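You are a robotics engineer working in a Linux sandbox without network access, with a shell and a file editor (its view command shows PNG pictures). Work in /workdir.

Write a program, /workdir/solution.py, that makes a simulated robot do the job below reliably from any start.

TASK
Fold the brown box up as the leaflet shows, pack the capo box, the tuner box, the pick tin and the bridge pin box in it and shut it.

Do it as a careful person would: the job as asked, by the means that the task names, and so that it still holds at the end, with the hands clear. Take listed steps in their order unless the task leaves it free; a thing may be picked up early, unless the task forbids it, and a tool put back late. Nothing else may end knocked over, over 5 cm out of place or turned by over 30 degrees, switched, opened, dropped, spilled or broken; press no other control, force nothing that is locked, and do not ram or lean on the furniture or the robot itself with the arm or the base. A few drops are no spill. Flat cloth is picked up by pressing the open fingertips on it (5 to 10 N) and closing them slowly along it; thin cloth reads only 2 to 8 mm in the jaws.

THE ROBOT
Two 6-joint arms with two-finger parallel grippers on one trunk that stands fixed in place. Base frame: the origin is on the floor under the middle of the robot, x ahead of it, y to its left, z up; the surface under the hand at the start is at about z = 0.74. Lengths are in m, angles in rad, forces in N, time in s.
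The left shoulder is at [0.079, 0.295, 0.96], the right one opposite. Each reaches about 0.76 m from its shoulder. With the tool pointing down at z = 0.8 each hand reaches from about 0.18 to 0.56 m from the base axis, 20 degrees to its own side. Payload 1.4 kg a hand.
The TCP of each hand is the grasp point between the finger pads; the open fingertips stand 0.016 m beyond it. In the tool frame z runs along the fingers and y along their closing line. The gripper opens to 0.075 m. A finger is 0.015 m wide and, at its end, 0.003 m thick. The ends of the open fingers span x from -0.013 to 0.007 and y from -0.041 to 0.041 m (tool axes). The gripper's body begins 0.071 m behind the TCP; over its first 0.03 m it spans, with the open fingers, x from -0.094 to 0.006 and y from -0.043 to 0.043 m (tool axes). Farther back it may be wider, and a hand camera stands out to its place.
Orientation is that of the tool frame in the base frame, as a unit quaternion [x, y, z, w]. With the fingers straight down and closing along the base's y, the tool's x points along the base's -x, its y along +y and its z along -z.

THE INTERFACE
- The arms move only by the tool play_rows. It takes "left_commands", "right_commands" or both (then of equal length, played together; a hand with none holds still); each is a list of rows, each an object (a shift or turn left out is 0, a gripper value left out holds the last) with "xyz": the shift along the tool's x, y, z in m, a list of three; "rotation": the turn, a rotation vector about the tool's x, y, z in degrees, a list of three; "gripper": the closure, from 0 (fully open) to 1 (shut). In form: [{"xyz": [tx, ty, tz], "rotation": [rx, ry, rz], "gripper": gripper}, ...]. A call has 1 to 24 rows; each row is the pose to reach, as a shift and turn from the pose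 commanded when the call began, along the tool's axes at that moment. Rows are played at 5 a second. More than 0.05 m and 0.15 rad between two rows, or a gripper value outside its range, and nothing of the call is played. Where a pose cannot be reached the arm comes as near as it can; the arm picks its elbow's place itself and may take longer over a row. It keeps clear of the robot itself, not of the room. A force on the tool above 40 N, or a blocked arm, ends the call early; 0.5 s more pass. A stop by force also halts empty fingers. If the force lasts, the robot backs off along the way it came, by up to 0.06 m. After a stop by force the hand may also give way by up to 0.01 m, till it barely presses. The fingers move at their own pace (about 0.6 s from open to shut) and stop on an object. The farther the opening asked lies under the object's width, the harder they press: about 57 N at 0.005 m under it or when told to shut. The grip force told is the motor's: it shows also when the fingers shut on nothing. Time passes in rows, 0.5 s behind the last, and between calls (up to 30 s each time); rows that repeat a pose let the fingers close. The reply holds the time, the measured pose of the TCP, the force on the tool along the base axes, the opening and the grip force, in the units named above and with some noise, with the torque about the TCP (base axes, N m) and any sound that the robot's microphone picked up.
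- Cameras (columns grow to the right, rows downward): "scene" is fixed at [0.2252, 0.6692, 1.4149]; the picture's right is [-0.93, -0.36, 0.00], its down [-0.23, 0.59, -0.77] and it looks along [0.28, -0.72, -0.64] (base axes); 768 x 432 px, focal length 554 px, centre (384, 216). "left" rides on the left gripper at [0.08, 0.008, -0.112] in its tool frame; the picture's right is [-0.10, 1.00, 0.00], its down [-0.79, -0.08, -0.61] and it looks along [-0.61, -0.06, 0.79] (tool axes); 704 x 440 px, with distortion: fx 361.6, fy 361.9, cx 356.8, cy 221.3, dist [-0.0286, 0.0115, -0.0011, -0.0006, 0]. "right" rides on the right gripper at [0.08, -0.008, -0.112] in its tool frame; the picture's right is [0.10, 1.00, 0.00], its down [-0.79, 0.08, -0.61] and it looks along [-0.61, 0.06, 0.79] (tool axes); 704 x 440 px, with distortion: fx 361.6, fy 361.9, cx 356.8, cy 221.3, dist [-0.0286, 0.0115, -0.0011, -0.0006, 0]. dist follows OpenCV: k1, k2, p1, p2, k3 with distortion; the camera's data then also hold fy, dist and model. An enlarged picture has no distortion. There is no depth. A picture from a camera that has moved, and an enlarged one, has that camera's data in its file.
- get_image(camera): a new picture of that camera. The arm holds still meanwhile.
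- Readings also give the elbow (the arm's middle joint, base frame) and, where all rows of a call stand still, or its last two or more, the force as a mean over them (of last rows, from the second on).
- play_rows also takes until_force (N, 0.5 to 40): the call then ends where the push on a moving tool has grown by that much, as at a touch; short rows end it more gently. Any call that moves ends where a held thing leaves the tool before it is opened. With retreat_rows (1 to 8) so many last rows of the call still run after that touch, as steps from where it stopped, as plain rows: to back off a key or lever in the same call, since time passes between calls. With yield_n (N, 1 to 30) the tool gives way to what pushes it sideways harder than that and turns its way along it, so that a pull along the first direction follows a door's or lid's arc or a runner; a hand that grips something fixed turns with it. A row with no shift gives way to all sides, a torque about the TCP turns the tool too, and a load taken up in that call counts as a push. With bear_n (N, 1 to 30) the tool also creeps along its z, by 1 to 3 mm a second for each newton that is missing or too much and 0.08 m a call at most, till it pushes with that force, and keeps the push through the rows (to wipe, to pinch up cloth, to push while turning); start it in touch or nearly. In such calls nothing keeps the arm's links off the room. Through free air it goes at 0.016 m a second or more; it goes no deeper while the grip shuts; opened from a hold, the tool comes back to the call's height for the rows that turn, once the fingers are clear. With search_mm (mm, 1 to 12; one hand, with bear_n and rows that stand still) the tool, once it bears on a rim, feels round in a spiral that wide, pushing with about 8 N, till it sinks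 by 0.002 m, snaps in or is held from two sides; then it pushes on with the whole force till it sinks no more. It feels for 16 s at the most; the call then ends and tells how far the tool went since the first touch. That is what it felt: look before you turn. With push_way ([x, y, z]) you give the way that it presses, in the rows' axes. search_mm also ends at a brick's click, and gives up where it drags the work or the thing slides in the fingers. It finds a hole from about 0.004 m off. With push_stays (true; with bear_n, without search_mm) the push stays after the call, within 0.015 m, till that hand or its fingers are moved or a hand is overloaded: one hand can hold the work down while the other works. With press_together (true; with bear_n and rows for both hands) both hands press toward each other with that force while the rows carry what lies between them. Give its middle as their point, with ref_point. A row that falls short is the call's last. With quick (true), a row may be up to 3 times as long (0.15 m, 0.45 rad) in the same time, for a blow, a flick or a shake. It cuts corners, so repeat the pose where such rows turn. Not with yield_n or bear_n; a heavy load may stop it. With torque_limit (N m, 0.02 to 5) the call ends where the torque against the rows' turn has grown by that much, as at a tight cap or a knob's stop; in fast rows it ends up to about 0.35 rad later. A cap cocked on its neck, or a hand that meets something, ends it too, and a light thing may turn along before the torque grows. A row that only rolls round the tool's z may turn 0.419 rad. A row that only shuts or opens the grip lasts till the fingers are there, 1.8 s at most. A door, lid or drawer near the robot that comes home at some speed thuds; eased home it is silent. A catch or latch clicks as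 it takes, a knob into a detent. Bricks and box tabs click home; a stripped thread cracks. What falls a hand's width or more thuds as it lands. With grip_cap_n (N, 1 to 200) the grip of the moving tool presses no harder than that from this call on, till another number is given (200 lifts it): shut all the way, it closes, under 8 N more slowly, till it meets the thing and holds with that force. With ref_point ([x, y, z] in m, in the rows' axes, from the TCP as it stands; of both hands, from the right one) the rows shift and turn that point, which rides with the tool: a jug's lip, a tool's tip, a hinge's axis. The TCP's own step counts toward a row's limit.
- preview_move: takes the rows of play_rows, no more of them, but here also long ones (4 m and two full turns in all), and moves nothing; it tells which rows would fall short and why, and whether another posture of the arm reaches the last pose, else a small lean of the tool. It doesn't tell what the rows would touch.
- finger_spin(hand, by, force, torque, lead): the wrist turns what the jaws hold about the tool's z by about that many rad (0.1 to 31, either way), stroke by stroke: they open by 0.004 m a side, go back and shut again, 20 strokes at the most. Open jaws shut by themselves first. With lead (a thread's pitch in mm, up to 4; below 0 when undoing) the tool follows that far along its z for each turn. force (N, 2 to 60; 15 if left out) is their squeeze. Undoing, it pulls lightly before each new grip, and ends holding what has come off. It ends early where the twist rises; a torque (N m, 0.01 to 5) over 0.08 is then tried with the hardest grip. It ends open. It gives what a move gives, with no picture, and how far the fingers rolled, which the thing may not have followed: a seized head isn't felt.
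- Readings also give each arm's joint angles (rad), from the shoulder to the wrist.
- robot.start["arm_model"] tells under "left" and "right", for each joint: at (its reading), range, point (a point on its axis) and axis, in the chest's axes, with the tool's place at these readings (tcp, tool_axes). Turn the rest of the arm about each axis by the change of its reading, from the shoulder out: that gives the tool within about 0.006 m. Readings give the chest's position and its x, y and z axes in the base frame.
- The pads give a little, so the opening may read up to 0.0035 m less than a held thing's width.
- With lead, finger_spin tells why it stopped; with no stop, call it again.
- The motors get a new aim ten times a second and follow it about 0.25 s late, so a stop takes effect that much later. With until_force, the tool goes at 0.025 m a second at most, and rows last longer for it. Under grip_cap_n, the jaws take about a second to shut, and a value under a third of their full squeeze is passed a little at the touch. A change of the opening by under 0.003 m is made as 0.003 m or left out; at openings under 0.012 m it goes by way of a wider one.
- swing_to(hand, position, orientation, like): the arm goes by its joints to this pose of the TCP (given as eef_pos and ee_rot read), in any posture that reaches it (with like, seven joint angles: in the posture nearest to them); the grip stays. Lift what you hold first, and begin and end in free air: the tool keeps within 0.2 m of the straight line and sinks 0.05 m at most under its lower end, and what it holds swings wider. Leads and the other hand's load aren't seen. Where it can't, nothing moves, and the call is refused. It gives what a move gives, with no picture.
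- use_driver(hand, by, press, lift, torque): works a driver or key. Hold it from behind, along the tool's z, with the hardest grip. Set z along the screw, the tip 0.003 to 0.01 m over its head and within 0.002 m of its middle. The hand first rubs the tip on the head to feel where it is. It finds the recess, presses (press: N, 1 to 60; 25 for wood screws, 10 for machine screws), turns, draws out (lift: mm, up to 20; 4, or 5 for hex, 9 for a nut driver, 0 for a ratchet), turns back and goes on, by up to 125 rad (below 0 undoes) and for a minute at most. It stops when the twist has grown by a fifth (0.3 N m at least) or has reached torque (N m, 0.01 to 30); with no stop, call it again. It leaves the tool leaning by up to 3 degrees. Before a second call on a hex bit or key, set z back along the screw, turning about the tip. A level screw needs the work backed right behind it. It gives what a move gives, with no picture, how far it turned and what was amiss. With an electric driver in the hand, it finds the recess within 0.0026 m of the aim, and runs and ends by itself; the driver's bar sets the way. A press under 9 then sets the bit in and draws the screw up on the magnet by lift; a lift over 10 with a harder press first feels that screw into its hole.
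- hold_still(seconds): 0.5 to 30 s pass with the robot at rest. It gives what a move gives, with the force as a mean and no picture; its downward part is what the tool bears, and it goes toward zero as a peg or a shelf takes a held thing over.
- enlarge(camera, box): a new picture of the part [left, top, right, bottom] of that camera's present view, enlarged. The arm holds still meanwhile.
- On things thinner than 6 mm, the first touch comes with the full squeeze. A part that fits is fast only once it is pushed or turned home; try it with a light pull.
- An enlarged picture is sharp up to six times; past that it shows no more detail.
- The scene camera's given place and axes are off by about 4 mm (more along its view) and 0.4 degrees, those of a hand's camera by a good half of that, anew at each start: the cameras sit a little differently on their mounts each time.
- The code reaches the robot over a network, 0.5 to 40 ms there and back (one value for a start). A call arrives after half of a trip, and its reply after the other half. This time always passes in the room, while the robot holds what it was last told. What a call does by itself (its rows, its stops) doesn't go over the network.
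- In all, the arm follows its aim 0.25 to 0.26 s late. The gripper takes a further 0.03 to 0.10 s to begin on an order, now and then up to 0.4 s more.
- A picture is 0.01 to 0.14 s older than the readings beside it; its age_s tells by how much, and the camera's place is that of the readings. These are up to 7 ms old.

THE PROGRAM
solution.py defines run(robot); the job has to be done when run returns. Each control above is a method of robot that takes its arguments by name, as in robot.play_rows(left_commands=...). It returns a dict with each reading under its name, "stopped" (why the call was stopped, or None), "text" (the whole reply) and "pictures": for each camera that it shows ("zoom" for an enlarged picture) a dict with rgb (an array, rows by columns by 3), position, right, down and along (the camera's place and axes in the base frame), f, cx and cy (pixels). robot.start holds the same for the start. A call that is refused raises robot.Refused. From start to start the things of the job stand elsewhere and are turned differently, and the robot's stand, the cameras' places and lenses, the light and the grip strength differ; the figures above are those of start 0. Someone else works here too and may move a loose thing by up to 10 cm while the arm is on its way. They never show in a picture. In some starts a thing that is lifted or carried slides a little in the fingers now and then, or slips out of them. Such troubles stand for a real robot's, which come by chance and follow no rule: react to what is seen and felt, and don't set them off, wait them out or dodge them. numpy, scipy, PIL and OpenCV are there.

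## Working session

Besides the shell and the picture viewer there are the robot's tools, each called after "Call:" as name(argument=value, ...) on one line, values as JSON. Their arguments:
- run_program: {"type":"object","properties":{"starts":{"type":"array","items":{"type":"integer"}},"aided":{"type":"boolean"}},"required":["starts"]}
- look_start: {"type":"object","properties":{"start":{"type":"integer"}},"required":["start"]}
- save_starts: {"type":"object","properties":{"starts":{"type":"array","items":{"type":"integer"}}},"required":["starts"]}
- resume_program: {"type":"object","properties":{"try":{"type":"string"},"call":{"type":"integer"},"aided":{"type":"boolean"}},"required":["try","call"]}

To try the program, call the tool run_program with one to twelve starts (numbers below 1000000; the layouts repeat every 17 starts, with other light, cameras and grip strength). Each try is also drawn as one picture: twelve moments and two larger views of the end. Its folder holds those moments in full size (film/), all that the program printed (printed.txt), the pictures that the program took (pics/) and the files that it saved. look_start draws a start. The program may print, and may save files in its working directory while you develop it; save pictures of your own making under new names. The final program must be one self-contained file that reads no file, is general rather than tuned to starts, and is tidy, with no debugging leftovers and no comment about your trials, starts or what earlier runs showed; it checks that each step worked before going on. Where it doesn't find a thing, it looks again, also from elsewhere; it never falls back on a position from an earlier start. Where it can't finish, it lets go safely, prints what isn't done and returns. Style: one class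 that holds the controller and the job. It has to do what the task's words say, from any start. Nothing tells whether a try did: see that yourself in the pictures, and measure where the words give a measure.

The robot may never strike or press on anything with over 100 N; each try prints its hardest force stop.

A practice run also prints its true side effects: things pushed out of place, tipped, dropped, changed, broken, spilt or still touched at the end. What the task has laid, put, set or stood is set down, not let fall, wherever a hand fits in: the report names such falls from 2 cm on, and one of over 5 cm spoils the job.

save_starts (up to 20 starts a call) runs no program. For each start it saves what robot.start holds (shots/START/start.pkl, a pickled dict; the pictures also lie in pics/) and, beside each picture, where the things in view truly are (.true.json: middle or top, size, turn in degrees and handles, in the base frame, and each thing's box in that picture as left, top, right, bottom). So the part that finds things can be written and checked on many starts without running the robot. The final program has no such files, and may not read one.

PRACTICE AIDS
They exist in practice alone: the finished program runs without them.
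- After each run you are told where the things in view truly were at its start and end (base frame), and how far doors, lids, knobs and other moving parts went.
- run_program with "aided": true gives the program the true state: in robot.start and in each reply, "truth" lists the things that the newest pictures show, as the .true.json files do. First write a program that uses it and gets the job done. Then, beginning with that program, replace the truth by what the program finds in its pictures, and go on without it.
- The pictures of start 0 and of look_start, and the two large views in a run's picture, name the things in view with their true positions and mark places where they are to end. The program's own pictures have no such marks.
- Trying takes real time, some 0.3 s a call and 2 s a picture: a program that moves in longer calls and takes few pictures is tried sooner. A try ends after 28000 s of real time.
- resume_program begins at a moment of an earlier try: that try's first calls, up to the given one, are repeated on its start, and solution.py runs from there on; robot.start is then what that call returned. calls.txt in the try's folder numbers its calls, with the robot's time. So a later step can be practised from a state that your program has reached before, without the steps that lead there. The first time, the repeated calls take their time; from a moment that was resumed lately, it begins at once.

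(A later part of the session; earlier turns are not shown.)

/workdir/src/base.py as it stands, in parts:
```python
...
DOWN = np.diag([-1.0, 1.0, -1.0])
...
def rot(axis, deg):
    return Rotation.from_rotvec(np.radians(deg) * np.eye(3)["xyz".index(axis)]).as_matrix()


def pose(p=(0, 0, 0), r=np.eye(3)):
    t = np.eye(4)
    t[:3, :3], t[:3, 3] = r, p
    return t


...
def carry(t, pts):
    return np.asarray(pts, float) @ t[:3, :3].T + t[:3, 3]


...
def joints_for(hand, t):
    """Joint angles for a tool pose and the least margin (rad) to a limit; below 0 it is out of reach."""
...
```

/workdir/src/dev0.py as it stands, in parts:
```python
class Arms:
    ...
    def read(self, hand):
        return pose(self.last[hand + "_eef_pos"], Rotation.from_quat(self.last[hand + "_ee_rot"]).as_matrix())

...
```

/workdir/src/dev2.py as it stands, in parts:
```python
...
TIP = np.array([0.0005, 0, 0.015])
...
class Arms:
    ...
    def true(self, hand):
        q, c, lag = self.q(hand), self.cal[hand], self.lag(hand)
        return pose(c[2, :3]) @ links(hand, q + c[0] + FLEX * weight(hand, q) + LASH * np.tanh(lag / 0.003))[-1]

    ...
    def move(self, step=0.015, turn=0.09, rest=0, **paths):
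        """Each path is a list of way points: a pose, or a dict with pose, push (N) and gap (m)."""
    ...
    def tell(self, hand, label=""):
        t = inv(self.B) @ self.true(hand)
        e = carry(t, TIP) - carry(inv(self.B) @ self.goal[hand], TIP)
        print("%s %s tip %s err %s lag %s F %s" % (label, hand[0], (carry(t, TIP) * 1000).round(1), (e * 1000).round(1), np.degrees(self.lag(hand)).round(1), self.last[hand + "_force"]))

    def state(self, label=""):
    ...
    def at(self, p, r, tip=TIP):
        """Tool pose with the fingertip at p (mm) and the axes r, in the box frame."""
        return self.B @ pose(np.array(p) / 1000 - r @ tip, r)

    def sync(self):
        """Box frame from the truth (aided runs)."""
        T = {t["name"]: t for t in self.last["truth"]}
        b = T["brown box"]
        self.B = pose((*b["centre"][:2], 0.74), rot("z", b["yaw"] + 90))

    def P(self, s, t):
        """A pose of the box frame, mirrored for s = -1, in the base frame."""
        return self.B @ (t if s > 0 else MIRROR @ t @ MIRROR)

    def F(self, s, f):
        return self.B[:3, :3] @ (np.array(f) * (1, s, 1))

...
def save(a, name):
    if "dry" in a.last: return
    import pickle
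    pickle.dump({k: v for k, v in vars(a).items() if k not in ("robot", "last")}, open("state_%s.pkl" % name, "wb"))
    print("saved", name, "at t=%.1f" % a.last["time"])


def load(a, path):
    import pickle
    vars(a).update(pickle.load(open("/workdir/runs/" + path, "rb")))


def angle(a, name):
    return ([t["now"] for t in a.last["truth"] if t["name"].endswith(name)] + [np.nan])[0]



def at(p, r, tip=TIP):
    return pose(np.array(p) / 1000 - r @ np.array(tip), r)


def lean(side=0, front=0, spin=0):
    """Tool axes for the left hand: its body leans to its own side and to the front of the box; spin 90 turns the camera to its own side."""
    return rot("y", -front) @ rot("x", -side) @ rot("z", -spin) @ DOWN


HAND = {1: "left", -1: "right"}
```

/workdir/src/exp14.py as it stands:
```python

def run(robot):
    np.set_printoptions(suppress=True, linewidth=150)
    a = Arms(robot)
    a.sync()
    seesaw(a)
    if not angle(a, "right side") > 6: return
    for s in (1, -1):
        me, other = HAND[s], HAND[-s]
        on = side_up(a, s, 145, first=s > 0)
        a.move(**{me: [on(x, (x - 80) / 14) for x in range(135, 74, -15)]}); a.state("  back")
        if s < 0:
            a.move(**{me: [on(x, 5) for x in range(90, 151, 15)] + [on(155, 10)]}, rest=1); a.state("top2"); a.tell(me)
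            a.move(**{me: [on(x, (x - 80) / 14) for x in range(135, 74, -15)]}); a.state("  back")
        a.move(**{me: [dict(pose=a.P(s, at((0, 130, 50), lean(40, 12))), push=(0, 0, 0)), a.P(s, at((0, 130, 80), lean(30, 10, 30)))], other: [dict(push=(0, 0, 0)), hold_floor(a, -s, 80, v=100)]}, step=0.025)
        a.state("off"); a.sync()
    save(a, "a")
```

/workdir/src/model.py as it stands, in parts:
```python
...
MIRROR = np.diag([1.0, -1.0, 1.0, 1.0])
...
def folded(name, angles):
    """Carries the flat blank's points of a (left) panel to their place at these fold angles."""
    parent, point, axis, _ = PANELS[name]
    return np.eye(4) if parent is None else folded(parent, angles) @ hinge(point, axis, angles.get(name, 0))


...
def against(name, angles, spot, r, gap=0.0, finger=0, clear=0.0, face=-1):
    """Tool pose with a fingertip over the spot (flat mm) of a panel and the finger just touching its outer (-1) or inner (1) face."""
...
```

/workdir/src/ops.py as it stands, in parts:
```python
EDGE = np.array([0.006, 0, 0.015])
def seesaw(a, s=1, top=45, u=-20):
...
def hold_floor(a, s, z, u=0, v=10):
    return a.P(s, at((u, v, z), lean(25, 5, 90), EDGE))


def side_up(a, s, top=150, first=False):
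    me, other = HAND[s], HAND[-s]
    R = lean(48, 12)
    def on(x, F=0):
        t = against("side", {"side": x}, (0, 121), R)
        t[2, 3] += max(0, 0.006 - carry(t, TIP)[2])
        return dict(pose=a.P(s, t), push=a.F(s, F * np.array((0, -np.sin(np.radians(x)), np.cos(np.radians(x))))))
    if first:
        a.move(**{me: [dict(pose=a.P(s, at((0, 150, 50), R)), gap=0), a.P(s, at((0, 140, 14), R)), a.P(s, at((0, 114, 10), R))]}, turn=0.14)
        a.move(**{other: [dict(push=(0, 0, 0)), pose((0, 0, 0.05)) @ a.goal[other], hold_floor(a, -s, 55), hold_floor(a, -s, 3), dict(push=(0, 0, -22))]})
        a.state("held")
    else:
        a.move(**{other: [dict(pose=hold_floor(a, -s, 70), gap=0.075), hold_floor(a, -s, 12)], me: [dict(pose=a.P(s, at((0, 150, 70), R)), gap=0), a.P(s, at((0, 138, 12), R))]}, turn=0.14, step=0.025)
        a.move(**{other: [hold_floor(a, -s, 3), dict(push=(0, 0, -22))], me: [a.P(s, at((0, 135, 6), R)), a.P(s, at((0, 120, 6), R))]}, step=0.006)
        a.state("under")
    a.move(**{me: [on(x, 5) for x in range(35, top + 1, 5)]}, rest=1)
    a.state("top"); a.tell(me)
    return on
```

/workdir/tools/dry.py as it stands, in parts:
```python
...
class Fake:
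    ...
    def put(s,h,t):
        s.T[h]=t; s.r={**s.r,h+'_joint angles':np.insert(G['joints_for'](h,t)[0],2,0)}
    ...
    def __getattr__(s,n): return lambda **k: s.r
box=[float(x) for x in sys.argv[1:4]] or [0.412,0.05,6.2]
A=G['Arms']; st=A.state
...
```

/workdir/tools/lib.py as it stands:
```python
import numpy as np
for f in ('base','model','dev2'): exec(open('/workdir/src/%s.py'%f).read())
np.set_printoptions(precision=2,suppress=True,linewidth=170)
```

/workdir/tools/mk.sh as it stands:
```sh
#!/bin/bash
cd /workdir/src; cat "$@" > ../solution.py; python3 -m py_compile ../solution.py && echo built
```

View /workdir/tmp/leaf.png

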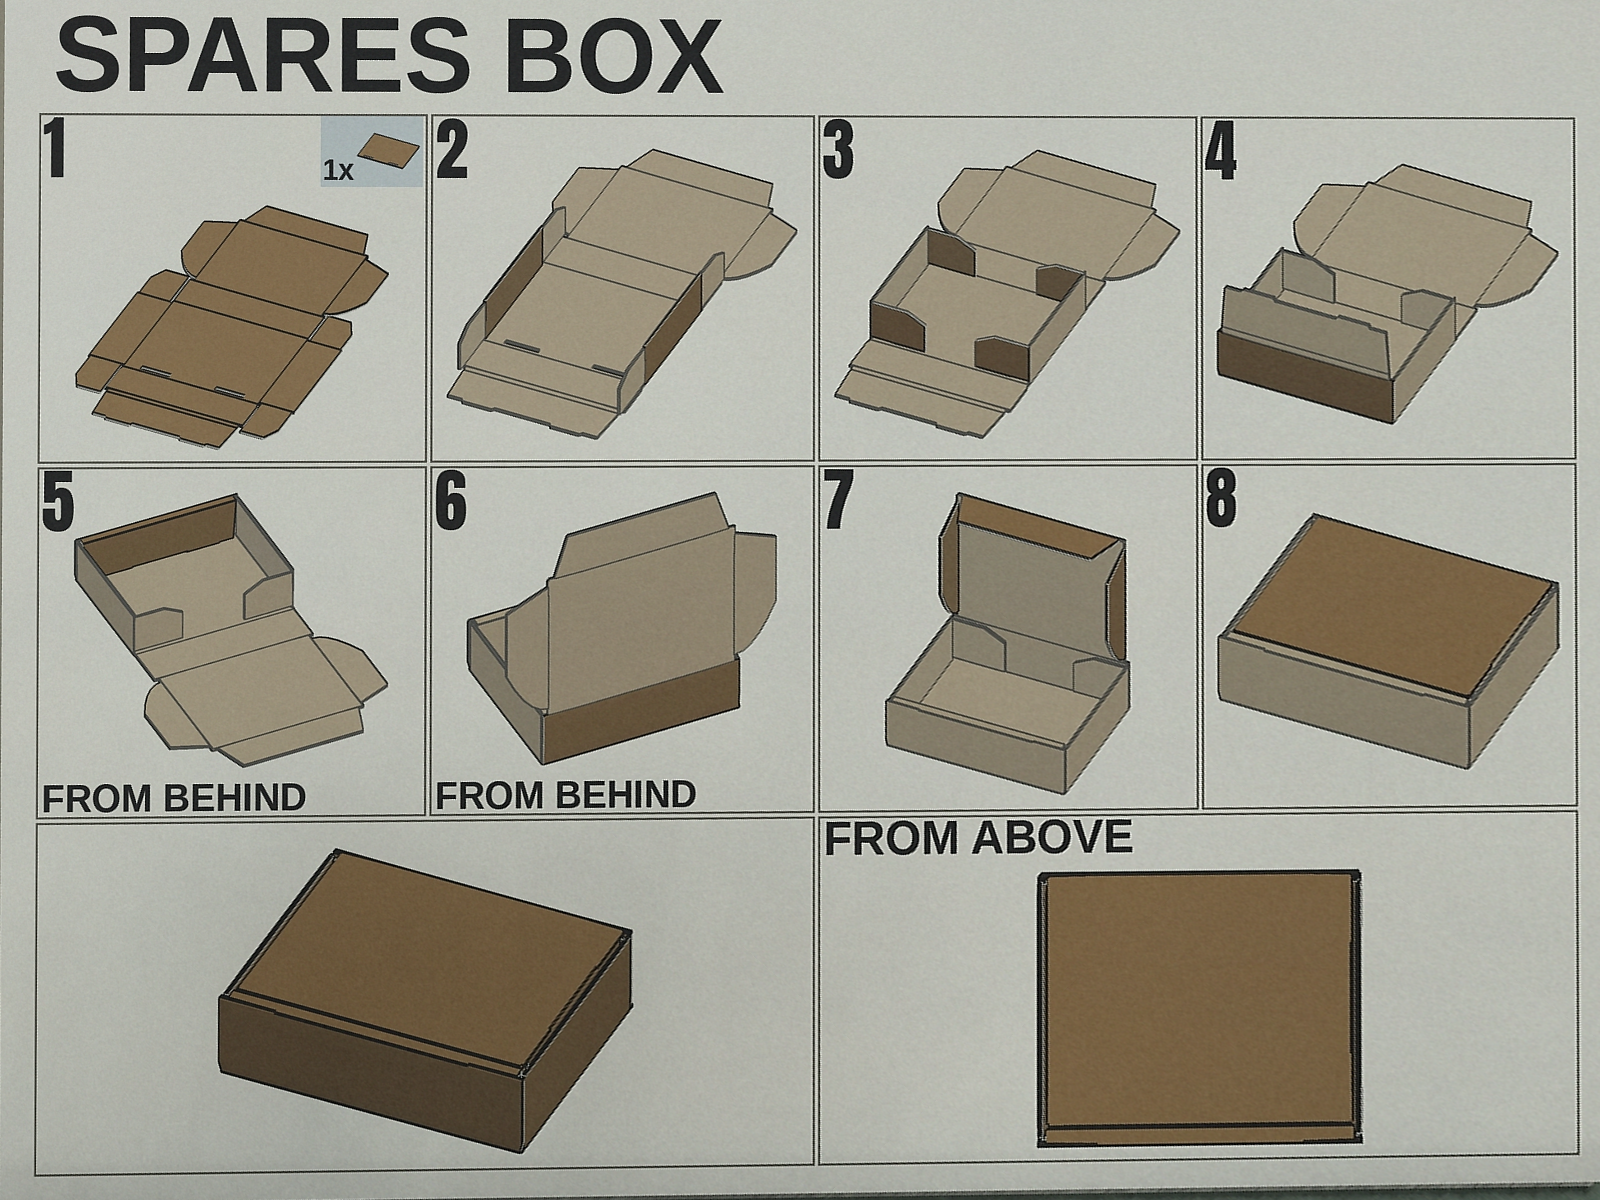

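View /workdir/tmp/top.png

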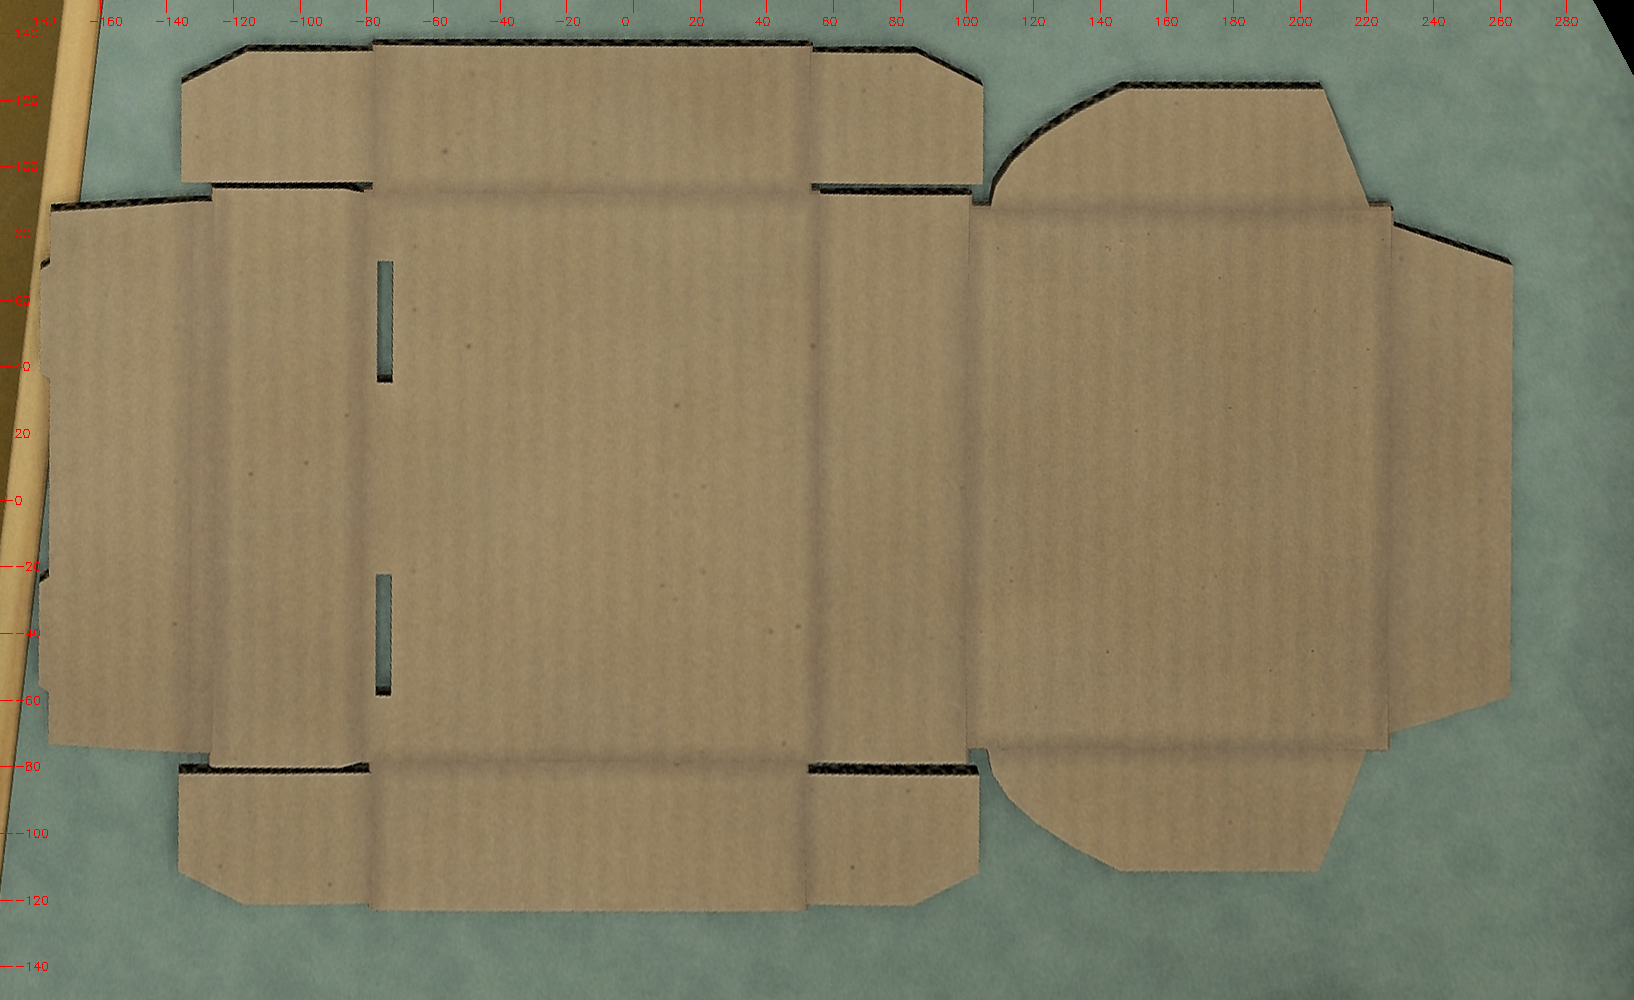

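```bash
cd /workdir; ls runs/027_start0 runs/027_start0/film; cat runs/027_start0/printed.txt; cat runs/027_start0/calls.txt | cut -c1-150; python3 - <<'E'
import json
t=json.load(open('/workdir/shots/0/pics/000_scene.true.json')) if 0 else None
import glob
f=glob.glob('/workdir/shots/0/**/*scene.true.json',recursive=True)[0]
for x in json.load(open(f)) if isinstance(json.load(open(f)),list) else json.load(open(f))['things']:
    print({k:v for k,v in x.items() if k not in('box',)})
E
```

```text
runs/027_start0:
calls.txt
film
film.png
pics
printed.txt
solution.py
state_a.pkl

runs/027_start0/film:
00_0s.png
01_7s.png
02_14s.png
03_24s.png
04_33s.png
05_39s.png
06_39s.png
07_46s.png
08_52s.png
09_57s.png
10_63s.png
11_63s.png
seesaw top t=12 box [0.414, 0.028, 0.799] -83.0 tilt 42 bw=12 fw=3 ls=11 rs=41
 l tip [-17.3  29.6 147.8] err [-3.7  0.3 -4.1] lag [ 2.   2.1 -1.8 -5.9 -5.1  3.6] F [-3.7, 9.7, 3.8]
seesaw back t=14 box [0.413, 0.044, 0.773] -84.0 tilt 21 bw=5 fw=3 ls=4 rs=21
seesaw t=16 box [0.412, 0.049, 0.751] -84.0 tilt 6 fw=2 ls=1 rs=6
held t=27 box [0.414, 0.044, 0.741] -84.0 tilt 0 fw=1 ls=16 rs=12
top t=34 box [0.414, 0.043, 0.741] -84.0 tilt 0 fw=1 ls=107 rs=12
 l tip [-0.9 77.2 10.3] err [ -0.9  17.3 -13.3] lag [ 1.9  1.1 -0.6 -2.  -2.   1.5] F [-2.8, 7.8, 4.7]
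  back t=35 box [0.414, 0.043, 0.741] -84.0 tilt 0 fw=1 ls=60 rs=12
off t=39 box [0.414, 0.043, 0.741] -84.0 tilt 0 fw=1 ls=58 rs=12
under t=46 box [0.414, 0.043, 0.741] -84.0 tilt 0 fw=1 ls=58 rs=15
top t=52 box [0.414, 0.044, 0.741] -84.0 tilt 0 ls=58 rbe=-3 rfe=-4 rs=136
 r tip [ -3.4 -62.3  25.7] err [-3.4 -2.4  2.2] lag [ 1.2  2.1 -0.1 -1.4  2.2  0.2] F [-3.8, -4.4, 6.1]
  back t=54 box [0.414, 0.044, 0.741] -84.0 tilt 0 ls=58 rbe=-1 rfe=-1 rs=73
top2 t=57 box [0.414, 0.044, 0.741] -84.0 tilt 0 ls=58 rbe=-15 rfe=-15 rs=142
 r tip [ -5.1 -57.9  23.5] err [-5.1 -1.2  4.5] lag [ 1.5  3.7  0.6 -0.3  5.8 -1.1] F [-1.9, -6.8, 11.8]
  back t=59 box [0.414, 0.044, 0.741] -84.0 tilt 0 ls=58 rbe=-4 rfe=-4 rs=79
off t=63 box [0.414, 0.044, 0.741] -84.0 tilt 0 ls=58 rbe=-4 rfe=-4 rs=79
saved a at t=62.8
1 1.4 s swing_to
2 2.3 s swing_to
3 3.6 s play_rows
4 7.0 s play_rows
5 8.3 s play_rows
6 11.9 s play_rows
7 14.0 s play_rows
8 16.0 s play_rows
9 18.9 s play_rows
10 24.3 s play_rows
11 27.4 s play_rows
12 32.8 s play_rows
13 33.7 s play_rows
14 35.2 s play_rows
15 39.2 s play_rows
16 43.0 s play_rows
17 46.1 s play_rows
18 51.5 s play_rows
19 52.5 s play_rows
20 54.0 s play_rows
21 56.7 s play_rows
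22 58.9 s play_rows
23 62.8 s play_rows
{'name': 'brown box', 'centre': [0.412, 0.05, 0.741], 'size': [0.173, 0.138, 0.003], 'yaw': -84.0, 'tilt': 0, 'foot_top_z': [0.74, 0.743]}
{'name': 'capo box', 'centre': [0.492, 0.26, 0.749], 'size': [0.072, 0.036, 0.018], 'yaw': -39.0, 'tilt': 0, 'foot_top_z': [0.74, 0.758]}
{'name': 'brown box inside', 'top': [0.414, 0.05, 0.743], 'size': [0.146, 0.101], 'yaw': -84.0}
{'name': 'tuner box', 'centre': [0.325, -0.184, 0.749], 'size': [0.062, 0.04, 0.018], 'yaw': -121.0, 'tilt': 0, 'foot_top_z': [0.74, 0.758]}
{'name': 'pick tin', 'centre': [0.646, 0.278, 0.748], 'size': [0.055, 0.04, 0.016], 'yaw': -124.0, 'tilt': 0, 'foot_top_z': [0.74, 0.756]}
{'name': 'bridge pin box', 'centre': [0.654, -0.116, 0.748], 'size': [0.05, 0.036, 0.016], 'yaw': 15.0, 'tilt': 0, 'foot_top_z': [0.74, 0.756]}
{'name': 'brown box left front ear', 'centre': [0.306, 0.148, 0.741], 'handles': [[0.285, 0.136, 0.741]], 'moves': 'turns', 'axis': [-0.11, 0.99, 0.0], 'pivot': [0.335, 0.152, 0.741], 'now': -0.0, 'shut_open': [90.0, 0.0]}
{'name': 'brown box left side', 'centre': [0.4, 0.159, 0.741], 'moves': 'turns', 'axis': [0.99, 0.11, 0.0], 'pivot': [0.403, 0.136, 0.741], 'now': 0.0, 'shut_open': [90.0, 0.0]}
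{'name': 'brown box left back ear', 'centre': [0.491, 0.169, 0.741], 'handles': [[0.511, 0.162, 0.741]], 'moves': 'turns', 'axis': [0.11, -0.99, 0.0], 'pivot': [0.465, 0.167, 0.741], 'now': 0.0, 'shut_open': [90.0, 0.0]}
{'name': 'brown box front wall', 'centre': [0.321, 0.04, 0.741], 'moves': 'turns', 'axis': [-0.11, 0.99, 0.0], 'pivot': [0.344, 0.042, 0.741], 'now': -0.0, 'shut_open': [90.0, 0.0]}
{'name': 'patch lead', 'centre': [0.353, -0.4, 0.743], 'corners': [[0.283, -0.383, 0.742], [0.283, -0.417, 0.742], [0.439, -0.421, 0.747], [0.439, -0.379, 0.747]], 'top_z': 0.747}
{'name': 'power lead', 'centre': [0.353, -0.488, 0.743], 'corners': [[0.283, -0.471, 0.742], [0.283, -0.505, 0.742], [0.439, -0.509, 0.746], [0.439, -0.467, 0.746]], 'top_z': 0.746}
{'name': 'brown box wall top', 'centre': [0.295, 0.037, 0.741], 'moves': 'turns', 'axis': [-0.11, 0.99, 0.0], 'pivot': [0.299, 0.037, 0.741], 'now': -0.0, 'shut_open': [90.0, 0.0]}
{'name': 'brown box inner wall', 'centre': [0.27, 0.034, 0.741], 'handles': [[0.256, 0.033, 0.741]], 'moves': 'turns', 'axis': [-0.11, 0.99, 0.0], 'pivot': [0.292, 0.037, 0.741], 'now': 0.0, 'shut_open': [90.0, 0.0]}
{'name': 'power lead', 'centre': [0.353, -0.312, 0.743], 'corners': [[0.283, -0.295, 0.742], [0.283, -0.329, 0.742], [0.439, -0.333, 0.746], [0.439, -0.291, 0.746]], 'top_z': 0.746}
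{'name': 'brown box back wall', 'centre': [0.503, 0.06, 0.741], 'moves': 'turns', 'axis': [0.11, -0.99, 0.0], 'pivot': [0.481, 0.058, 0.741], 'now': -0.0, 'shut_open': [90.0, 0.0]}
```

```bash
cd /workdir; cat > tmp/r1.py <<'E'
exec(open('/workdir/tools/lib.py').read()); exec(open('/workdir/src/ops.py').read())
L=[(.412,.05,6),(.463,.014,-9),(.346,.003,7),(.424,.08,10),(.331,.044,-7),(.425,.002,1),(.39,-.003,-8),(.432,.007,14),(.301,.048,-10),(.429,-.022,19),(.343,-.073,16),(.366,-.052,10),(.356,-.105,-14),(.42,-.018,-3),(.381,-.081,-5),(.355,-.131,13),(.365,-.007,-20)]
for th in (110,125,140):
  for fr in (0,20,35):
    out=[]
    for x,y,yaw in L:
        B=pose((x,y,.74),rot('z',yaw)); m=[]
        for s in (1,-1):
            R=rot('x',th-90)@rot('y',-fr)@DOWN
            t=at((-30,86.5+15*np.cos(np.radians(th)),1.4+15*np.sin(np.radians(th))),R)
            t=B@(t if s>0 else MIRROR@t@MIRROR)
            m.append(joints_for(HAND[s],t)[1])
        out.append(min(m))
    print(th,fr,np.array(out))
E
python3 tmp/r1.py
```

```text
110 0 [ 0.06 -0.01  0.45 -0.09  0.36  0.17  0.3   0.12  0.44  0.1   0.22  0.22  0.03  0.14  0.05 -0.11  0.37]
110 20 [0.4  0.28 0.73 0.26 0.56 0.51 0.59 0.43 0.59 0.3  0.35 0.42 0.37 0.48 0.35 0.08 0.6 ]
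110 35 [0.67 0.51 0.84 0.55 0.67 0.77 0.79 0.62 0.57 0.44 0.43 0.57 0.63 0.75 0.59 0.17 0.71]
125 0 [-0.24 -0.29  0.17 -0.29  0.01 -0.1   0.03 -0.32  0.05 -0.35 -0.38 -0.26 -0.24 -0.23 -0.28 -0.38  0.06]
125 20 [ 0.16  0.01  0.44  0.04  0.26  0.27  0.31  0.15  0.22 -0.04 -0.05  0.12  0.13  0.24  0.09 -0.32  0.24]
125 35 [ 0.43  0.23  0.6   0.32  0.4   0.52  0.5   0.33  0.33  0.13  0.08  0.26  0.39  0.51  0.32 -0.29  0.36]
140 0 [-0.42 -0.48 -0.3  -0.5  -0.52 -0.43 -0.49 -0.5  -0.54 -0.54 -0.56 -0.53 -0.42 -0.43 -0.46 -0.6  -0.54]
140 20 [-0.22 -0.33  0.02 -0.19 -0.26  0.01 -0.09 -0.4  -0.27 -0.47 -0.53 -0.46 -0.24 -0.   -0.31 -0.53 -0.24]
140 35 [ 0.18 -0.06  0.23  0.09 -0.02  0.26  0.21 -0.   -0.11 -0.41 -0.51 -0.22  0.13  0.26  0.05 -0.5  -0.08]
```

View /workdir/runs/027_start0/film/11_63s.png

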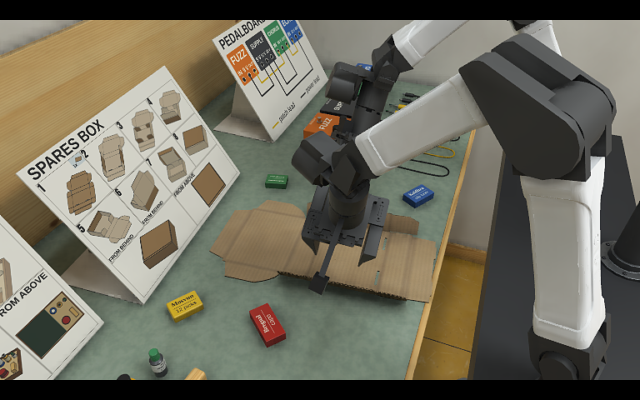

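```bash
cd /workdir; python3 - <<'E'
s=open('src/ops.py').read()
s=s[:s.index('def side_up')]
s+='''
def normal(name, angles):
    return folded(name, angles)[:3, 2]


def side_up(a, s, top=142, first=False):
    me, other = HAND[s], HAND[-s]
    def on(x, F=0):
        R, g = lean(np.interp(x, (15, 90, 140), (52, 35, 30)), 12), np.interp(x, (30, 70), (0.024, 0.013))
        t = against("side", {"side": x}, (0, 118), R, g, 1)
        t[2, 3] += max(0, 0.006 - carry(t, TIP + (0, g / 2, 0))[2])
        return dict(pose=a.P(s, t), push=a.F(s, F * normal("side", {"side": x})), gap=g)
    R, tip = lean(52, 12), TIP + (0, 0.013, 0)
    if first:
        a.move(**{me: [dict(pose=a.P(s, at((0, 150, 50), R, tip)), gap=0.024), a.P(s, at((0, 140, 12), R, tip)), a.P(s, at((0, 116, 10), R, tip))]}, turn=0.14)
        a.move(**{other: [dict(push=(0, 0, 0)), pose((0, 0, 0.05)) @ a.goal[other], hold_floor(a, -s, 55, v=30), hold_floor(a, -s, 3, v=30), dict(push=(0, 0, -20))]})
        a.state("held"); a.sync()
    else:
        a.move(**{other: [dict(pose=hold_floor(a, -s, 70, v=30), gap=0.075), hold_floor(a, -s, 12, v=30)], me: [dict(pose=a.P(s, at((0, 150, 70), R, tip)), gap=0.024), a.P(s, at((0, 138, 12), R, tip))]}, turn=0.14, step=0.025)
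        a.move(**{other: [hold_floor(a, -s, 3, v=30), dict(push=(0, 0, -20))], me: [a.P(s, at((0, 135, 5), R, tip)), a.P(s, at((0, 120, 5), R, tip))]}, step=0.006)
        a.state("under")
    a.move(**{me: [on(x, 6) for x in range(34, 91, 8)]}); a.state("90"); a.tell(me)
    a.move(**{me: [on(x, np.interp(x, (90, 130, 142), (7, 8, 12))) for x in np.linspace(98, top, 7)]}, rest=1)
    a.state("top"); a.tell(me)
    a.move(**{me: [on(x, max(0, x - 80) / 10) for x in (130, 115, 100, 85, 76)] + [pose(a.F(s, (0, 0.015, 0.03))) @ on(76)["pose"]]})
    a.state("off")


def ear_on(a, s, name, x, F=0, side=77, clear=0.0, up=0):
    spin = np.interp(x, (0, 90, 150), (0, 80, 100) if name == "bear" else (135, 90, 70))
    ang = {"side": side, name: x}
    t = against(name, ang, (103 * (1 if name == "bear" else -1), 108), lean(15, 10, spin), clear=clear)
    return dict(pose=pose((0, 0, up)) @ a.P(s, t), push=a.F(s, F * normal(name, ang)), gap=0)
'''
open('src/ops.py','w').write(s)
open('src/exp16.py','w').write('''
def run(robot):
    np.set_printoptions(suppress=True, linewidth=150)
    a = Arms(robot)
    a.sync()
    seesaw(a)
    if not angle(a, "right side") > 4: return
    side_up(a, 1, first=True)
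    a.move(left=[a.P(1, at((0, 100, 90), lean(30, 10, 40)))], right=[dict(push=(0, 0, 0)), hold_floor(a, -1, 80, v=100)], step=0.025)
    a.sync()
    side_up(a, -1)
    save(a, "a")
    side = angle(a, "right side")
    e = lambda *p, **k: ear_on(a, -1, *p, side=side, **k)
    a.move(right=[e("bear", 0, clear=8, up=0.04), e("bear", 0, clear=8)], turn=0.14, step=0.025)
    x0 = 0
    for top in (60, 100, 130, 155):
        a.move(right=[e("bear", x, 2) for x in np.arange(top, x0, -12)[::-1]], turn=0.14, rest=1); a.state("ear %d" % top); a.tell("right")
        x0 = top * 0.4
        a.move(right=[e("bear", x) for x in np.arange(top - 15, x0 - 10, -15)], turn=0.14); a.state("  back")
    a.move(right=[e("bear", x0, up=0.04), e("fear", 0, clear=8, up=0.05), e("fear", 0, clear=8)], turn=0.14, step=0.025)
    a.move(right=[e("fear", x, 2) for x in np.arange(10, 131, 12)], turn=0.14, rest=1); a.state("fear"); a.tell("right")
    a.move(right=[e("fear", x) for x in (115, 100, 85, 70, 55)] + [e("fear", 55, up=0.05)], turn=0.14); a.state("  back")
    save(a, "b")
''')
E
tools/mk.sh base.py model.py dev2.py ops.py exp16.py; sed -i 's/G\[.angle.\]=lambda a,n:45.0/G["angle"]=lambda a,n:77.0/' tools/dry.py; python3 tools/dry.py
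```

```text
built
seesaw top     clear   53 reach  0.48 t=12
seesaw back    clear   55 reach  0.52 t=14
seesaw         clear   76 reach  0.70 t=16
held           clear   90 reach  0.45 t=27
90             clear   54 reach  0.68 t=30
top            clear   24 reach  0.94 t=32
off            clear   25 reach  0.91 t=35
under          clear   46 reach  0.49 t=45
90             clear   54 reach  0.66 t=47
top            clear   24 reach  0.61 t=50
off            clear   25 reach  0.61 t=52
ear 60         clear   10 reach  0.01 t=57
  back         clear   19 reach  0.01 t=59
  !! arms close -24 at row 13 of 14
ear 100        clear  -24 reach  0.01 t=62
  !! arms close -19 at row 1 of 7
  back         clear  -19 reach  0.02 t=64
  !! arms close -24 at row 10 of 13
ear 130        clear  -24 reach  0.03 t=67
  !! arms close -24 at row 2 of 7
  back         clear  -24 reach  0.04 t=69
  !! arms close -25 at row 7 of 12
ear 155        clear  -25 reach  0.05 t=72
  !! arms close -28 at row 3 of 8
  back         clear  -28 reach  0.07 t=74
  !! arms close -6 at row 5 of 14
  !! arms close -20 at row 10 of 13
fear           clear  -20 reach  0.03 t=81
  !! arms close -18 at row 2 of 9
  back         clear  -18 reach  0.72 t=83
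```

```bash
cd /workdir; cat > tools/dryall.py <<'E'
# dryall.py [layouts...]: clearance (mm) and reach margin per stage over the layouts
import sys, pickle, io, contextlib, numpy as np
from multiprocessing import Pool
src=open('/workdir/tools/dry.py').read()
src=src[:src.index('box=[float')]
L=[(.412,.05,6),(.463,.014,-9),(.346,.003,7),(.424,.08,10),(.331,.044,-7),(.425,.002,1),(.39,-.003,-8),(.432,.007,14),(.301,.048,-10),(.429,-.022,19),(.343,-.073,16),(.366,-.052,10),(.356,-.105,-14),(.42,-.018,-3),(.381,-.081,-5),(.355,-.131,13),(.365,-.007,-20)]
def one(i):
    N={}; exec(src,N); G=N['G']; A=G['Arms']; out=[]
    def state(a,label=''):
        if a.log: out.append((label,min(l[0] for l in a.log)*1000,min(l[1] for l in a.log),a.last['time']))
        a.log=[]
    A.state=state; A.tell=lambda *a,**k:None; G['angle']=lambda a,n:G.get('DRY',{}).get(n,77.0)
    def load(a,p):
        for h,s in G['SIDE'].items():
            a.cmd[h]=a.goal[h]=G['pose']((0.25,0.35*s,0.95),G['DOWN']); a.robot.put(h,a.cmd[h])
        a.last=a.robot.r; a.sync()
    G['load']=load
    with contextlib.redirect_stdout(io.StringIO()): G['run'](N['Fake'](L[i]))
    return out
ids=[int(x) for x in sys.argv[1:]] or [0,1,3,8,9,10,12,15,16]
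R=Pool(2).map(one,ids)
print(' '*14,' '.join('%4d'%i for i in ids),'|',' '.join('%4d'%i for i in ids))
for k in range(len(R[0])):
    print('%-14s'%R[0][k][0][:14],' '.join('%4.0f'%r[k][1] for r in R),'|',' '.join('%4.0f'%(r[k][2]*100) for r in R),' t=%.0f'%R[0][k][3])
E
python3 - <<'E'
s=open('src/ops.py').read()
s=s.replace('''lean(15, 10, spin), clear''','''lean(*((15, 28) if name == "bear" else (22, 5)), spin), clear''')
s=s.replace('''(0, 80, 100) if name''','''(10, 60, 70) if name''').replace("(135, 90, 70)","(120, 80, 60)").replace("v=30","v=15")
open('src/ops.py','w').write(s)
s=open('src/exp16.py').read()
s=s.replace('''    a.move(right=[e("bear", 0, clear=8, up=0.04), e("bear", 0, clear=8)],''','''    a.move(left=[dict(push=(0, 0, 0)), hold_floor(a, 1, 12, v=15), hold_floor(a, 1, 12, v=60), hold_floor(a, 1, 3, v=60), dict(push=(0, 0, -15))], step=0.025)
    a.move(right=[e("bear", 0, clear=8, up=0.04), e("bear", 0, clear=8)],''')
open('src/exp16.py','w').write(s)
E
tools/mk.sh base.py model.py dev2.py ops.py exp16.py; time python3 tools/dryall.py
```

```text
built
                  0    1    3    8    9   10   12   15   16 |    0    1    3    8    9   10   12   15   16
seesaw top       53   53   53   35   47   31   53   27   36 |   49   25   51   56   15   20   18   -4   52  t=12
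seesaw back      55   55   55   41   55   42   55   38   42 |   52   26   55   77   20   26   21    1   54  t=14
seesaw           76   76   76   76   76   76   76   76   76 |   70   32   73   85   49   61   36   35   61  t=16
held             77   77   77   77   77   77   77   77   77 |   42   30   26   56   44   34   49   26   47  t=27
90               40   40   40   40   40   40   40   40   40 |   68   36   68   64   67   44   66   65   56  t=30
top               9    9    9    9    9    9    9    9    9 |   94   43   92   71   89   70   60   84   67  t=32
off              11   11   11   11   11   11   11   11   11 |   92   39   90   71   79   58   60   80   61  t=35
under            33   27   33   21   33   33   27   33   21 |   46   35   30   28   14   52   38   35   31  t=45
90               40   40   40   40   40   40   40   40   40 |   67   75   48   34   24   65   53   63   36  t=48
top               9    9    9    9    9    9    9    9    9 |   61   66   43   55   40   91   55   89   57  t=50
off              11   11   11   11   11   11   11   11   11 |   61   66   43   46   33   82   53   77   48  t=53
ear 60           20   20   20   20   20   20   20   20   20 |   38   37   21   54   27   67   43   40   56  t=61
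  back           27   27   27   27   27   27   27   27   27 |   38   38   21   90   30   82   78   86   91  t=63
ear 100          -8   -8   -8   -8   -8   -8   -8   -8   -8 |   38   38   21   90   31   83   75   84   90  t=65
  back            0    0    0    0    0    0    0    0    0 |   38   38   21   90   33   85   78   89   90  t=67
ear 130         -19  -19  -19  -19  -19  -19  -19  -19  -19 |   38   38   21   90   34   78   66   72   90  t=70
  back          -19  -19  -19  -19  -19  -19  -19  -19  -19 |   38   38   21   90   36   85   71   78   90  t=71
ear 155         -19  -19  -19  -19  -19  -19  -19  -19  -19 |   38   38   21   88   36   69   57   63   87  t=74
  back          -22  -22  -22  -22  -22  -22  -22  -22  -22 |   38   38   22   91   38   74   62   68   90  t=76
fear            -10  -10  -10  -10  -10  -10  -10  -10  -10 |   35   34   19   45   -5   -8   12  -32   44  t=82
  back           -9   -9   -9   -9   -9   -9   -9   -9   -9 |   70   67   54   71   55   47   35   41   69  t=84
real	0m3.441s
user	0m5.926s
sys	0m0.159s
```

```bash
cd /workdir; python3 - <<'E'
s=open('src/ops.py').read()
s=s.replace('''    return a.P(s, at((u, v, z), lean(25, 5, 90), EDGE))''','''    return dict(pose=a.P(s, at((u, v, z + 1), lean(40, 10, 0))), gap=0)''')
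s=s.replace("dict(pose=hold_floor(a, -s, 70, v=15), gap=0.075)","hold_floor(a, -s, 70, v=15)")
s=s.replace("(120, 80, 60)","(105, 75, 60)").replace("(22, 5)","(25, 5)").replace("(15, 28)","(20, 25)").replace("(10, 60, 70)","(0, 50, 60)")
open('src/ops.py','w').write(s)
s=open('src/exp16.py').read()
s=s.replace('v=60','v=35')
open('src/exp16.py','w').write(s)
E
tools/mk.sh base.py model.py dev2.py ops.py exp16.py; time python3 tools/dryall.py
```

```text
built
                  0    1    3    8    9   10   12   15   16 |    0    1    3    8    9   10   12   15   16
seesaw top       53   53   53   35   47   31   53   27   36 |   49   25   51   56   15   20   18   -4   52  t=12
seesaw back      55   55   55   41   55   42   55   38   42 |   52   26   55   77   20   26   21    1   54  t=14
seesaw           76   76   76   76   76   76   76   76   76 |   70   32   73   85   49   61   36   35   61  t=16
held            103  103  103  103  103  103  103  103  103 |   54   30   36   56   35   34   49   26   47  t=30
90               85   85   85   85   85   85   85   85   85 |   68   36   68   64   67   44   66   65   56  t=32
top              57   57   57   57   57   57   57   57   57 |   94   43   92   71   89   70   60   84   67  t=34
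off              58   58   58   58   58   58   58   58   58 |   92   39   90   71   79   58   60   80   61  t=37
under           108  108  108  108  108  108  108  108  108 |   57   34   39   28   14   53   52   37   31  t=46
90               85   85   85   85   85   85   85   85   85 |   67   75   48   34   24   65   53   63   36  t=48
top              57   57   57   57   57   57   57   57   57 |   61   66   43   55   40   91   55   89   57  t=50
off              58   58   58   58   58   58   58   58   58 |   61   66   43   46   33   82   53   77   48  t=53
ear 60           99   99   99   99   99   99   99   99   99 |   35   38   17   53   18   69   56   70   55  t=62
  back          105  105  105  105  105  105  105  105  105 |   35   38   18   86   22   74   81   76   88  t=63
ear 100          67   67   67   67   67   67   67   67   67 |   35   38   17   89   23   75   75   78   91  t=66
  back           77   77   77   77   77   77   77   77   77 |   35   38   17   92   25   77   79   80   93  t=68
ear 130          54   54   54   54   54   54   54   54   54 |   35   38   18   90   26   78   66   80   90  t=70
  back           58   58   58   58   58   58   58   58   58 |   35   38   18   94   28   80   71   83   94  t=72
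ear 155          54   54   54   54   54   54   54   54   54 |   36   38   18   82   29   76   57   72   82  t=74
  back           54   54   54   54   54   54   54   54   54 |   36   38   19   87   30   82   62   77   87  t=76
fear             73   73   73   73   73   73   73   73   73 |   33   35   16   42   19   15   12   -8   41  t=83
  back           75   75   75   75   75   75   75   75   75 |   73   71   57   65   67   49   32   47   64  t=85
real	0m3.335s
user	0m5.882s
sys	0m0.103s
```

```bash
cd /workdir; python3 - <<'E'
s=open('src/ops.py').read()
s=s.replace("lean(40, 10, 0)","lean(31, 10, 0)").replace("v=15","v=22").replace("(20, 25)","(22, 25)")
open('src/ops.py','w').write(s)
s=open('src/exp16.py').read()
s=s.replace('''    a.move(left=[dict(push=(0, 0, 0)), hold_floor(a, 1, 12, v=15), hold_floor(a, 1, 12, v=35), hold_floor(a, 1, 3, v=35), dict(push=(0, 0, -15))], step=0.025)\n''','')
open('src/exp16.py','w').write(s)
E
tools/mk.sh base.py model.py dev2.py ops.py exp16.py; python3 tools/dryall.py 0 1
```

```text
built
                  0    1 |    0    1
seesaw top       53   53 |   49   25  t=12
seesaw back      55   55 |   52   26  t=14
seesaw           76   76 |   70   32  t=16
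held            109  109 |   50   30  t=30
90               91   91 |   68   36  t=32
top              63   63 |   94   43  t=34
off              64   64 |   92   39  t=37
under           108  107 |   52   33  t=46
90               91   91 |   67   75  t=48
top              63   63 |   61   66  t=50
off              64   64 |   61   66  t=53
ear 60           76   76 |   36   40  t=57
  back           82   82 |   36   40  t=58
ear 100          48   48 |   36   40  t=61
  back           56   56 |   36   40  t=63
ear 130          32   32 |   37   40  t=65
  back           38   38 |   37   40  t=67
ear 155          32   32 |   37   40  t=69
  back           31   31 |   38   40  t=71
fear             48   48 |   35   37  t=78
  back           51   51 |   73   71  t=80
```

Call:
run_program(starts=[0], aided=true)

```text
start 0: the program ran to its end; ended at 81 s after 32 calls; force stops 0; side effects: spares box is still touched; picture: runs/028_start0/film.png
truly, at the start (base frame, m): brown box middle [0.412, 0.05, 0.741], turned -84.0 degrees; capo box middle [0.492, 0.26, 0.749], turned -39.0 degrees; brown box inside top [0.414, 0.05, 0.743], turned -84.0 degrees; tuner box middle [0.325, -0.184, 0.749], turned -121.0 degrees; pick tin middle [0.646, 0.278, 0.748], turned -124.0 degrees; bridge pin box middle [0.654, -0.116, 0.748], turned 15.0 degrees; brown box left front ear middle [0.306, 0.148, 0.741], turned to -0.0 degrees (shut 90.0, open 0.0); brown box left side middle [0.4, 0.159, 0.741], turned to 0.0 degrees (shut 90.0, open 0.0); brown box left back ear middle [0.491, 0.169, 0.741], turned to 0.0 degrees (shut 90.0, open 0.0); brown box front wall middle [0.321, 0.04, 0.741], turned to -0.0 degrees (shut 90.0, open 0.0); patch lead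 middle [0.353, -0.4, 0.743]; power lead middle [0.353, -0.488, 0.743]; brown box wall top middle [0.295, 0.037, 0.741], turned to -0.0 degrees (shut 90.0, open 0.0); brown box inner wall middle [0.27, 0.034, 0.741], turned to 0.0 degrees (shut 90.0, open 0.0); power lead middle [0.353, -0.312, 0.743]; brown box back wall middle [0.503, 0.06, 0.741], turned to -0.0 degrees (shut 90.0, open 0.0)
truly, at the end (base frame, m): brown box middle [0.412, 0.049, 0.741], turned -84.0 degrees; capo box middle [0.492, 0.26, 0.749], turned -39.0 degrees; brown box inside top [0.414, 0.049, 0.743], turned -84.0 degrees; tuner box middle [0.325, -0.184, 0.749], turned -121.0 degrees; pick tin middle [0.646, 0.278, 0.748], turned -124.0 degrees; bridge pin box middle [0.654, -0.116, 0.748], turned 15.0 degrees; brown box left side middle [0.402, 0.141, 0.763], turned to 73.7 degrees (shut 90.0, open 0.0); brown box right front ear middle [0.346, -0.026, 0.771], turned to 73.1 degrees (shut 90.0, open 0.0); brown box front wall middle [0.321, 0.039, 0.742], turned to 0.1 degrees (shut 90.0, open 0.0); brown box back wall middle [0.504, 0.059, 0.741], turned to 0.1 degrees (shut 90.0, open 0.0); brown box left front ear middle [0.308, 0.131, 0.763], turned to -1.0 degrees (shut 90.0, open 0.0); brown box left back ear middle [0.493, 0.152, 0.763], turned to -1.1 degrees (shut 90.0, open 0.0); brown box wall top middle [0.295, 0.036, 0.742], turned to -0.0 degrees (shut 90.0, open 0.0); brown box right side middle [0.423, -0.044, 0.763], turned to 72.6 degrees (shut 90.0, open 0.0); brown box right back ear middle [0.487, -0.012, 0.77], turned to 86.5 degrees (shut 90.0, open 0.0); brown box inner wall middle [0.27, 0.033, 0.742], turned to -0.0 degrees (shut 90.0, open 0.0)
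truly, parts that move: brown box left front ear turns from 90 (shut) to 0 (open) degrees: -0 at the start, -11.1 to -0 on the way, -1 at the end; brown box left side turns from 90 (shut) to 0 (open) degrees: 0 at the start, 0 to 140.2 on the way, 73.7 at the end; brown box left back ear turns from 90 (shut) to 0 (open) degrees: 0 at the start, -11 to 0 on the way, -1.1 at the end; brown box front wall turns from 90 (shut) to 0 (open) degrees: -0 at the start, -0 to 3.2 on the way, 0.1 at the end; brown box wall top turns from 90 (shut) to 0 (open) degrees: -0 at the start, -0 to -0 on the way, -0 at the end; brown box inner wall turns from 90 (shut) to 0 (open) degrees: 0 at the start, 0 to 0 on the way, -0 at the end; brown box back wall turns from 90 (shut) to 0 (open) degrees: -0 at the start, -0 to 12.2 on the way, 0.1 at the end; brown box right side turns from 90 (shut) to 0 (open) degrees: 0 at the start, 0 to 141.2 on the way, 72.6 at the end
, 0.043, 0.773] -84.0 tilt 21 bw=5 fw=3 ls=4 rs=21
seesaw t=16 box [0.413, 0.049, 0.751] -84.0 tilt 6 fw=2 ls=1 rs=6
held t=29 box [0.412, 0.049, 0.741] -84.0 tilt 0 fw=1 ls=17 rs=13
90 t=32 box [0.412, 0.049, 0.741] -84.0 tilt 0 fw=1 ls=95 rs=13
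 l tip [-2.8 76.8 37.5] err [-1.9 -5.8  0.4] lag [ 1.5 -1.8 -1.5 -0.2 -2.   2.1] F [-1.0, 4.3, -3.3]
top t=34 box [0.412, 0.049, 0.741] -84.0 tilt 0 lbe=-11 lfe=-11 ls=140 rs=13
 l tip [-4.7 52.6 27.5] err [-3.9 -4.1  1.1] lag [ 1.4  2.6  0.  -0.8  0.3  0.6] F [-3.1, 6.2, 9.1]
off t=37 box [0.412, 0.049, 0.741] -84.0 tilt 0 lbe=-1 lfe=-1 ls=74 rs=13
under t=46 box [0.412, 0.049, 0.741] -84.0 tilt 0 lbe=-1 ls=74 rs=18
90 t=48 box [0.412, 0.049, 0.741] -84.0 tilt 0 lbe=-1 ls=74 rs=99
 r tip [ -1.6 -75.8  37.3] err [-0.7  6.8  0.2] lag [ 1.8 -2.  -1.5  0.2 -1.7  2. ] F [0.0, -4.7, -2.5]
top t=50 box [0.412, 0.049, 0.741] -84.0 tilt 0 lbe=-1 ls=74 rbe=-13 rfe=-13 rs=141
 r tip [ -4.4 -52.2  28.2] err [-3.6  4.5  1.8] lag [ 1.8  3.1  0.3 -0.8  0.6  0.7] F [-2.4, -7.5, 9.8]
off t=53 box [0.412, 0.049, 0.741] -84.0 tilt 0 lbe=-1 ls=74 rbe=-2 rfe=-2 rs=75
saved a at t=53.2
ear 60 t=57 box [0.412, 0.049, 0.741] -84.0 tilt 0 lbe=-1 ls=74 rbe=31 rlw=1 rs=94
 r tip [ 97.2 -69.7  24.4] err [-0.1 -1.5 -4.3] lag [ 1.  -1.5  0.8  0.9 -0.9 -0.4] F [3.4, 0.3, -1.1]
  back t=59 box [0.412, 0.049, 0.741] -84.0 tilt 0 lbe=-1 ls=74 rbe=13 rlw=1 rs=76
ear 100 t=61 box [0.412, 0.049, 0.741] -84.0 tilt 0 lbe=-1 ls=74 rbe=110 rlw=1 rs=90
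 r tip [ 73.7 -54.6  29.4] err [-3.1 -0.9 -3.2] lag [ 0.4 -1.   1.2  1.2 -0.  -0.5] F [4.6, 2.3, 0.2]
  back t=63 box [0.412, 0.049, 0.741] -84.0 tilt 0 lbe=-1 ls=74 rbe=55 rlw=1 rs=75
ear 130 t=66 box [0.412, 0.049, 0.741] -84.0 tilt 0 lbe=-1 ls=74 rbe=148 rfe=-2 rs=72
 r tip [ 46.1 -63.   24. ] err [-7.3 -7.8 -8.3] lag [ 0.2 -1.1  0.9  0.3  0.3 -0.2] F [1.9, 1.5, -0.4]
  back t=68 box [0.412, 0.049, 0.741] -84.0 tilt 0 lbe=-1 ls=74 rbe=77 rlw=1 rs=68
ear 155 t=70 box [0.412, 0.049, 0.741] -84.0 tilt 0 lbe=-1 ls=74 rbe=169 rfe=-2 rs=65
 r tip [ 26.2 -75.9  17.5] err [-10.7  -9.4 -11.6] lag [-0.2 -1.2  0.3  0.1  0.3 -0.6] F [3.3, 3.1, -0.4]
  back t=72 box [0.412, 0.049, 0.741] -84.0 tilt 0 lbe=-1 ls=74 rbe=87 rlw=1 rs=64
fear t=79 box [0.412, 0.049, 0.741] -84.0 tilt 0 lbe=-1 ls=74 rbe=86 rfe=143 rs=78
 r tip [-42.  -62.2  33.4] err [ 6.6 -3.2  2.2] lag [-0.4  1.1 -1.   0.3  0.1  0.4] F [-4.3, -1.0, 1.8]
  back t=81 box [0.412, 0.049, 0.741] -84.0 tilt 0 lbe=-1 ls=74 rbe=86 rfe=73 rs=73
saved b at t=80.9
```

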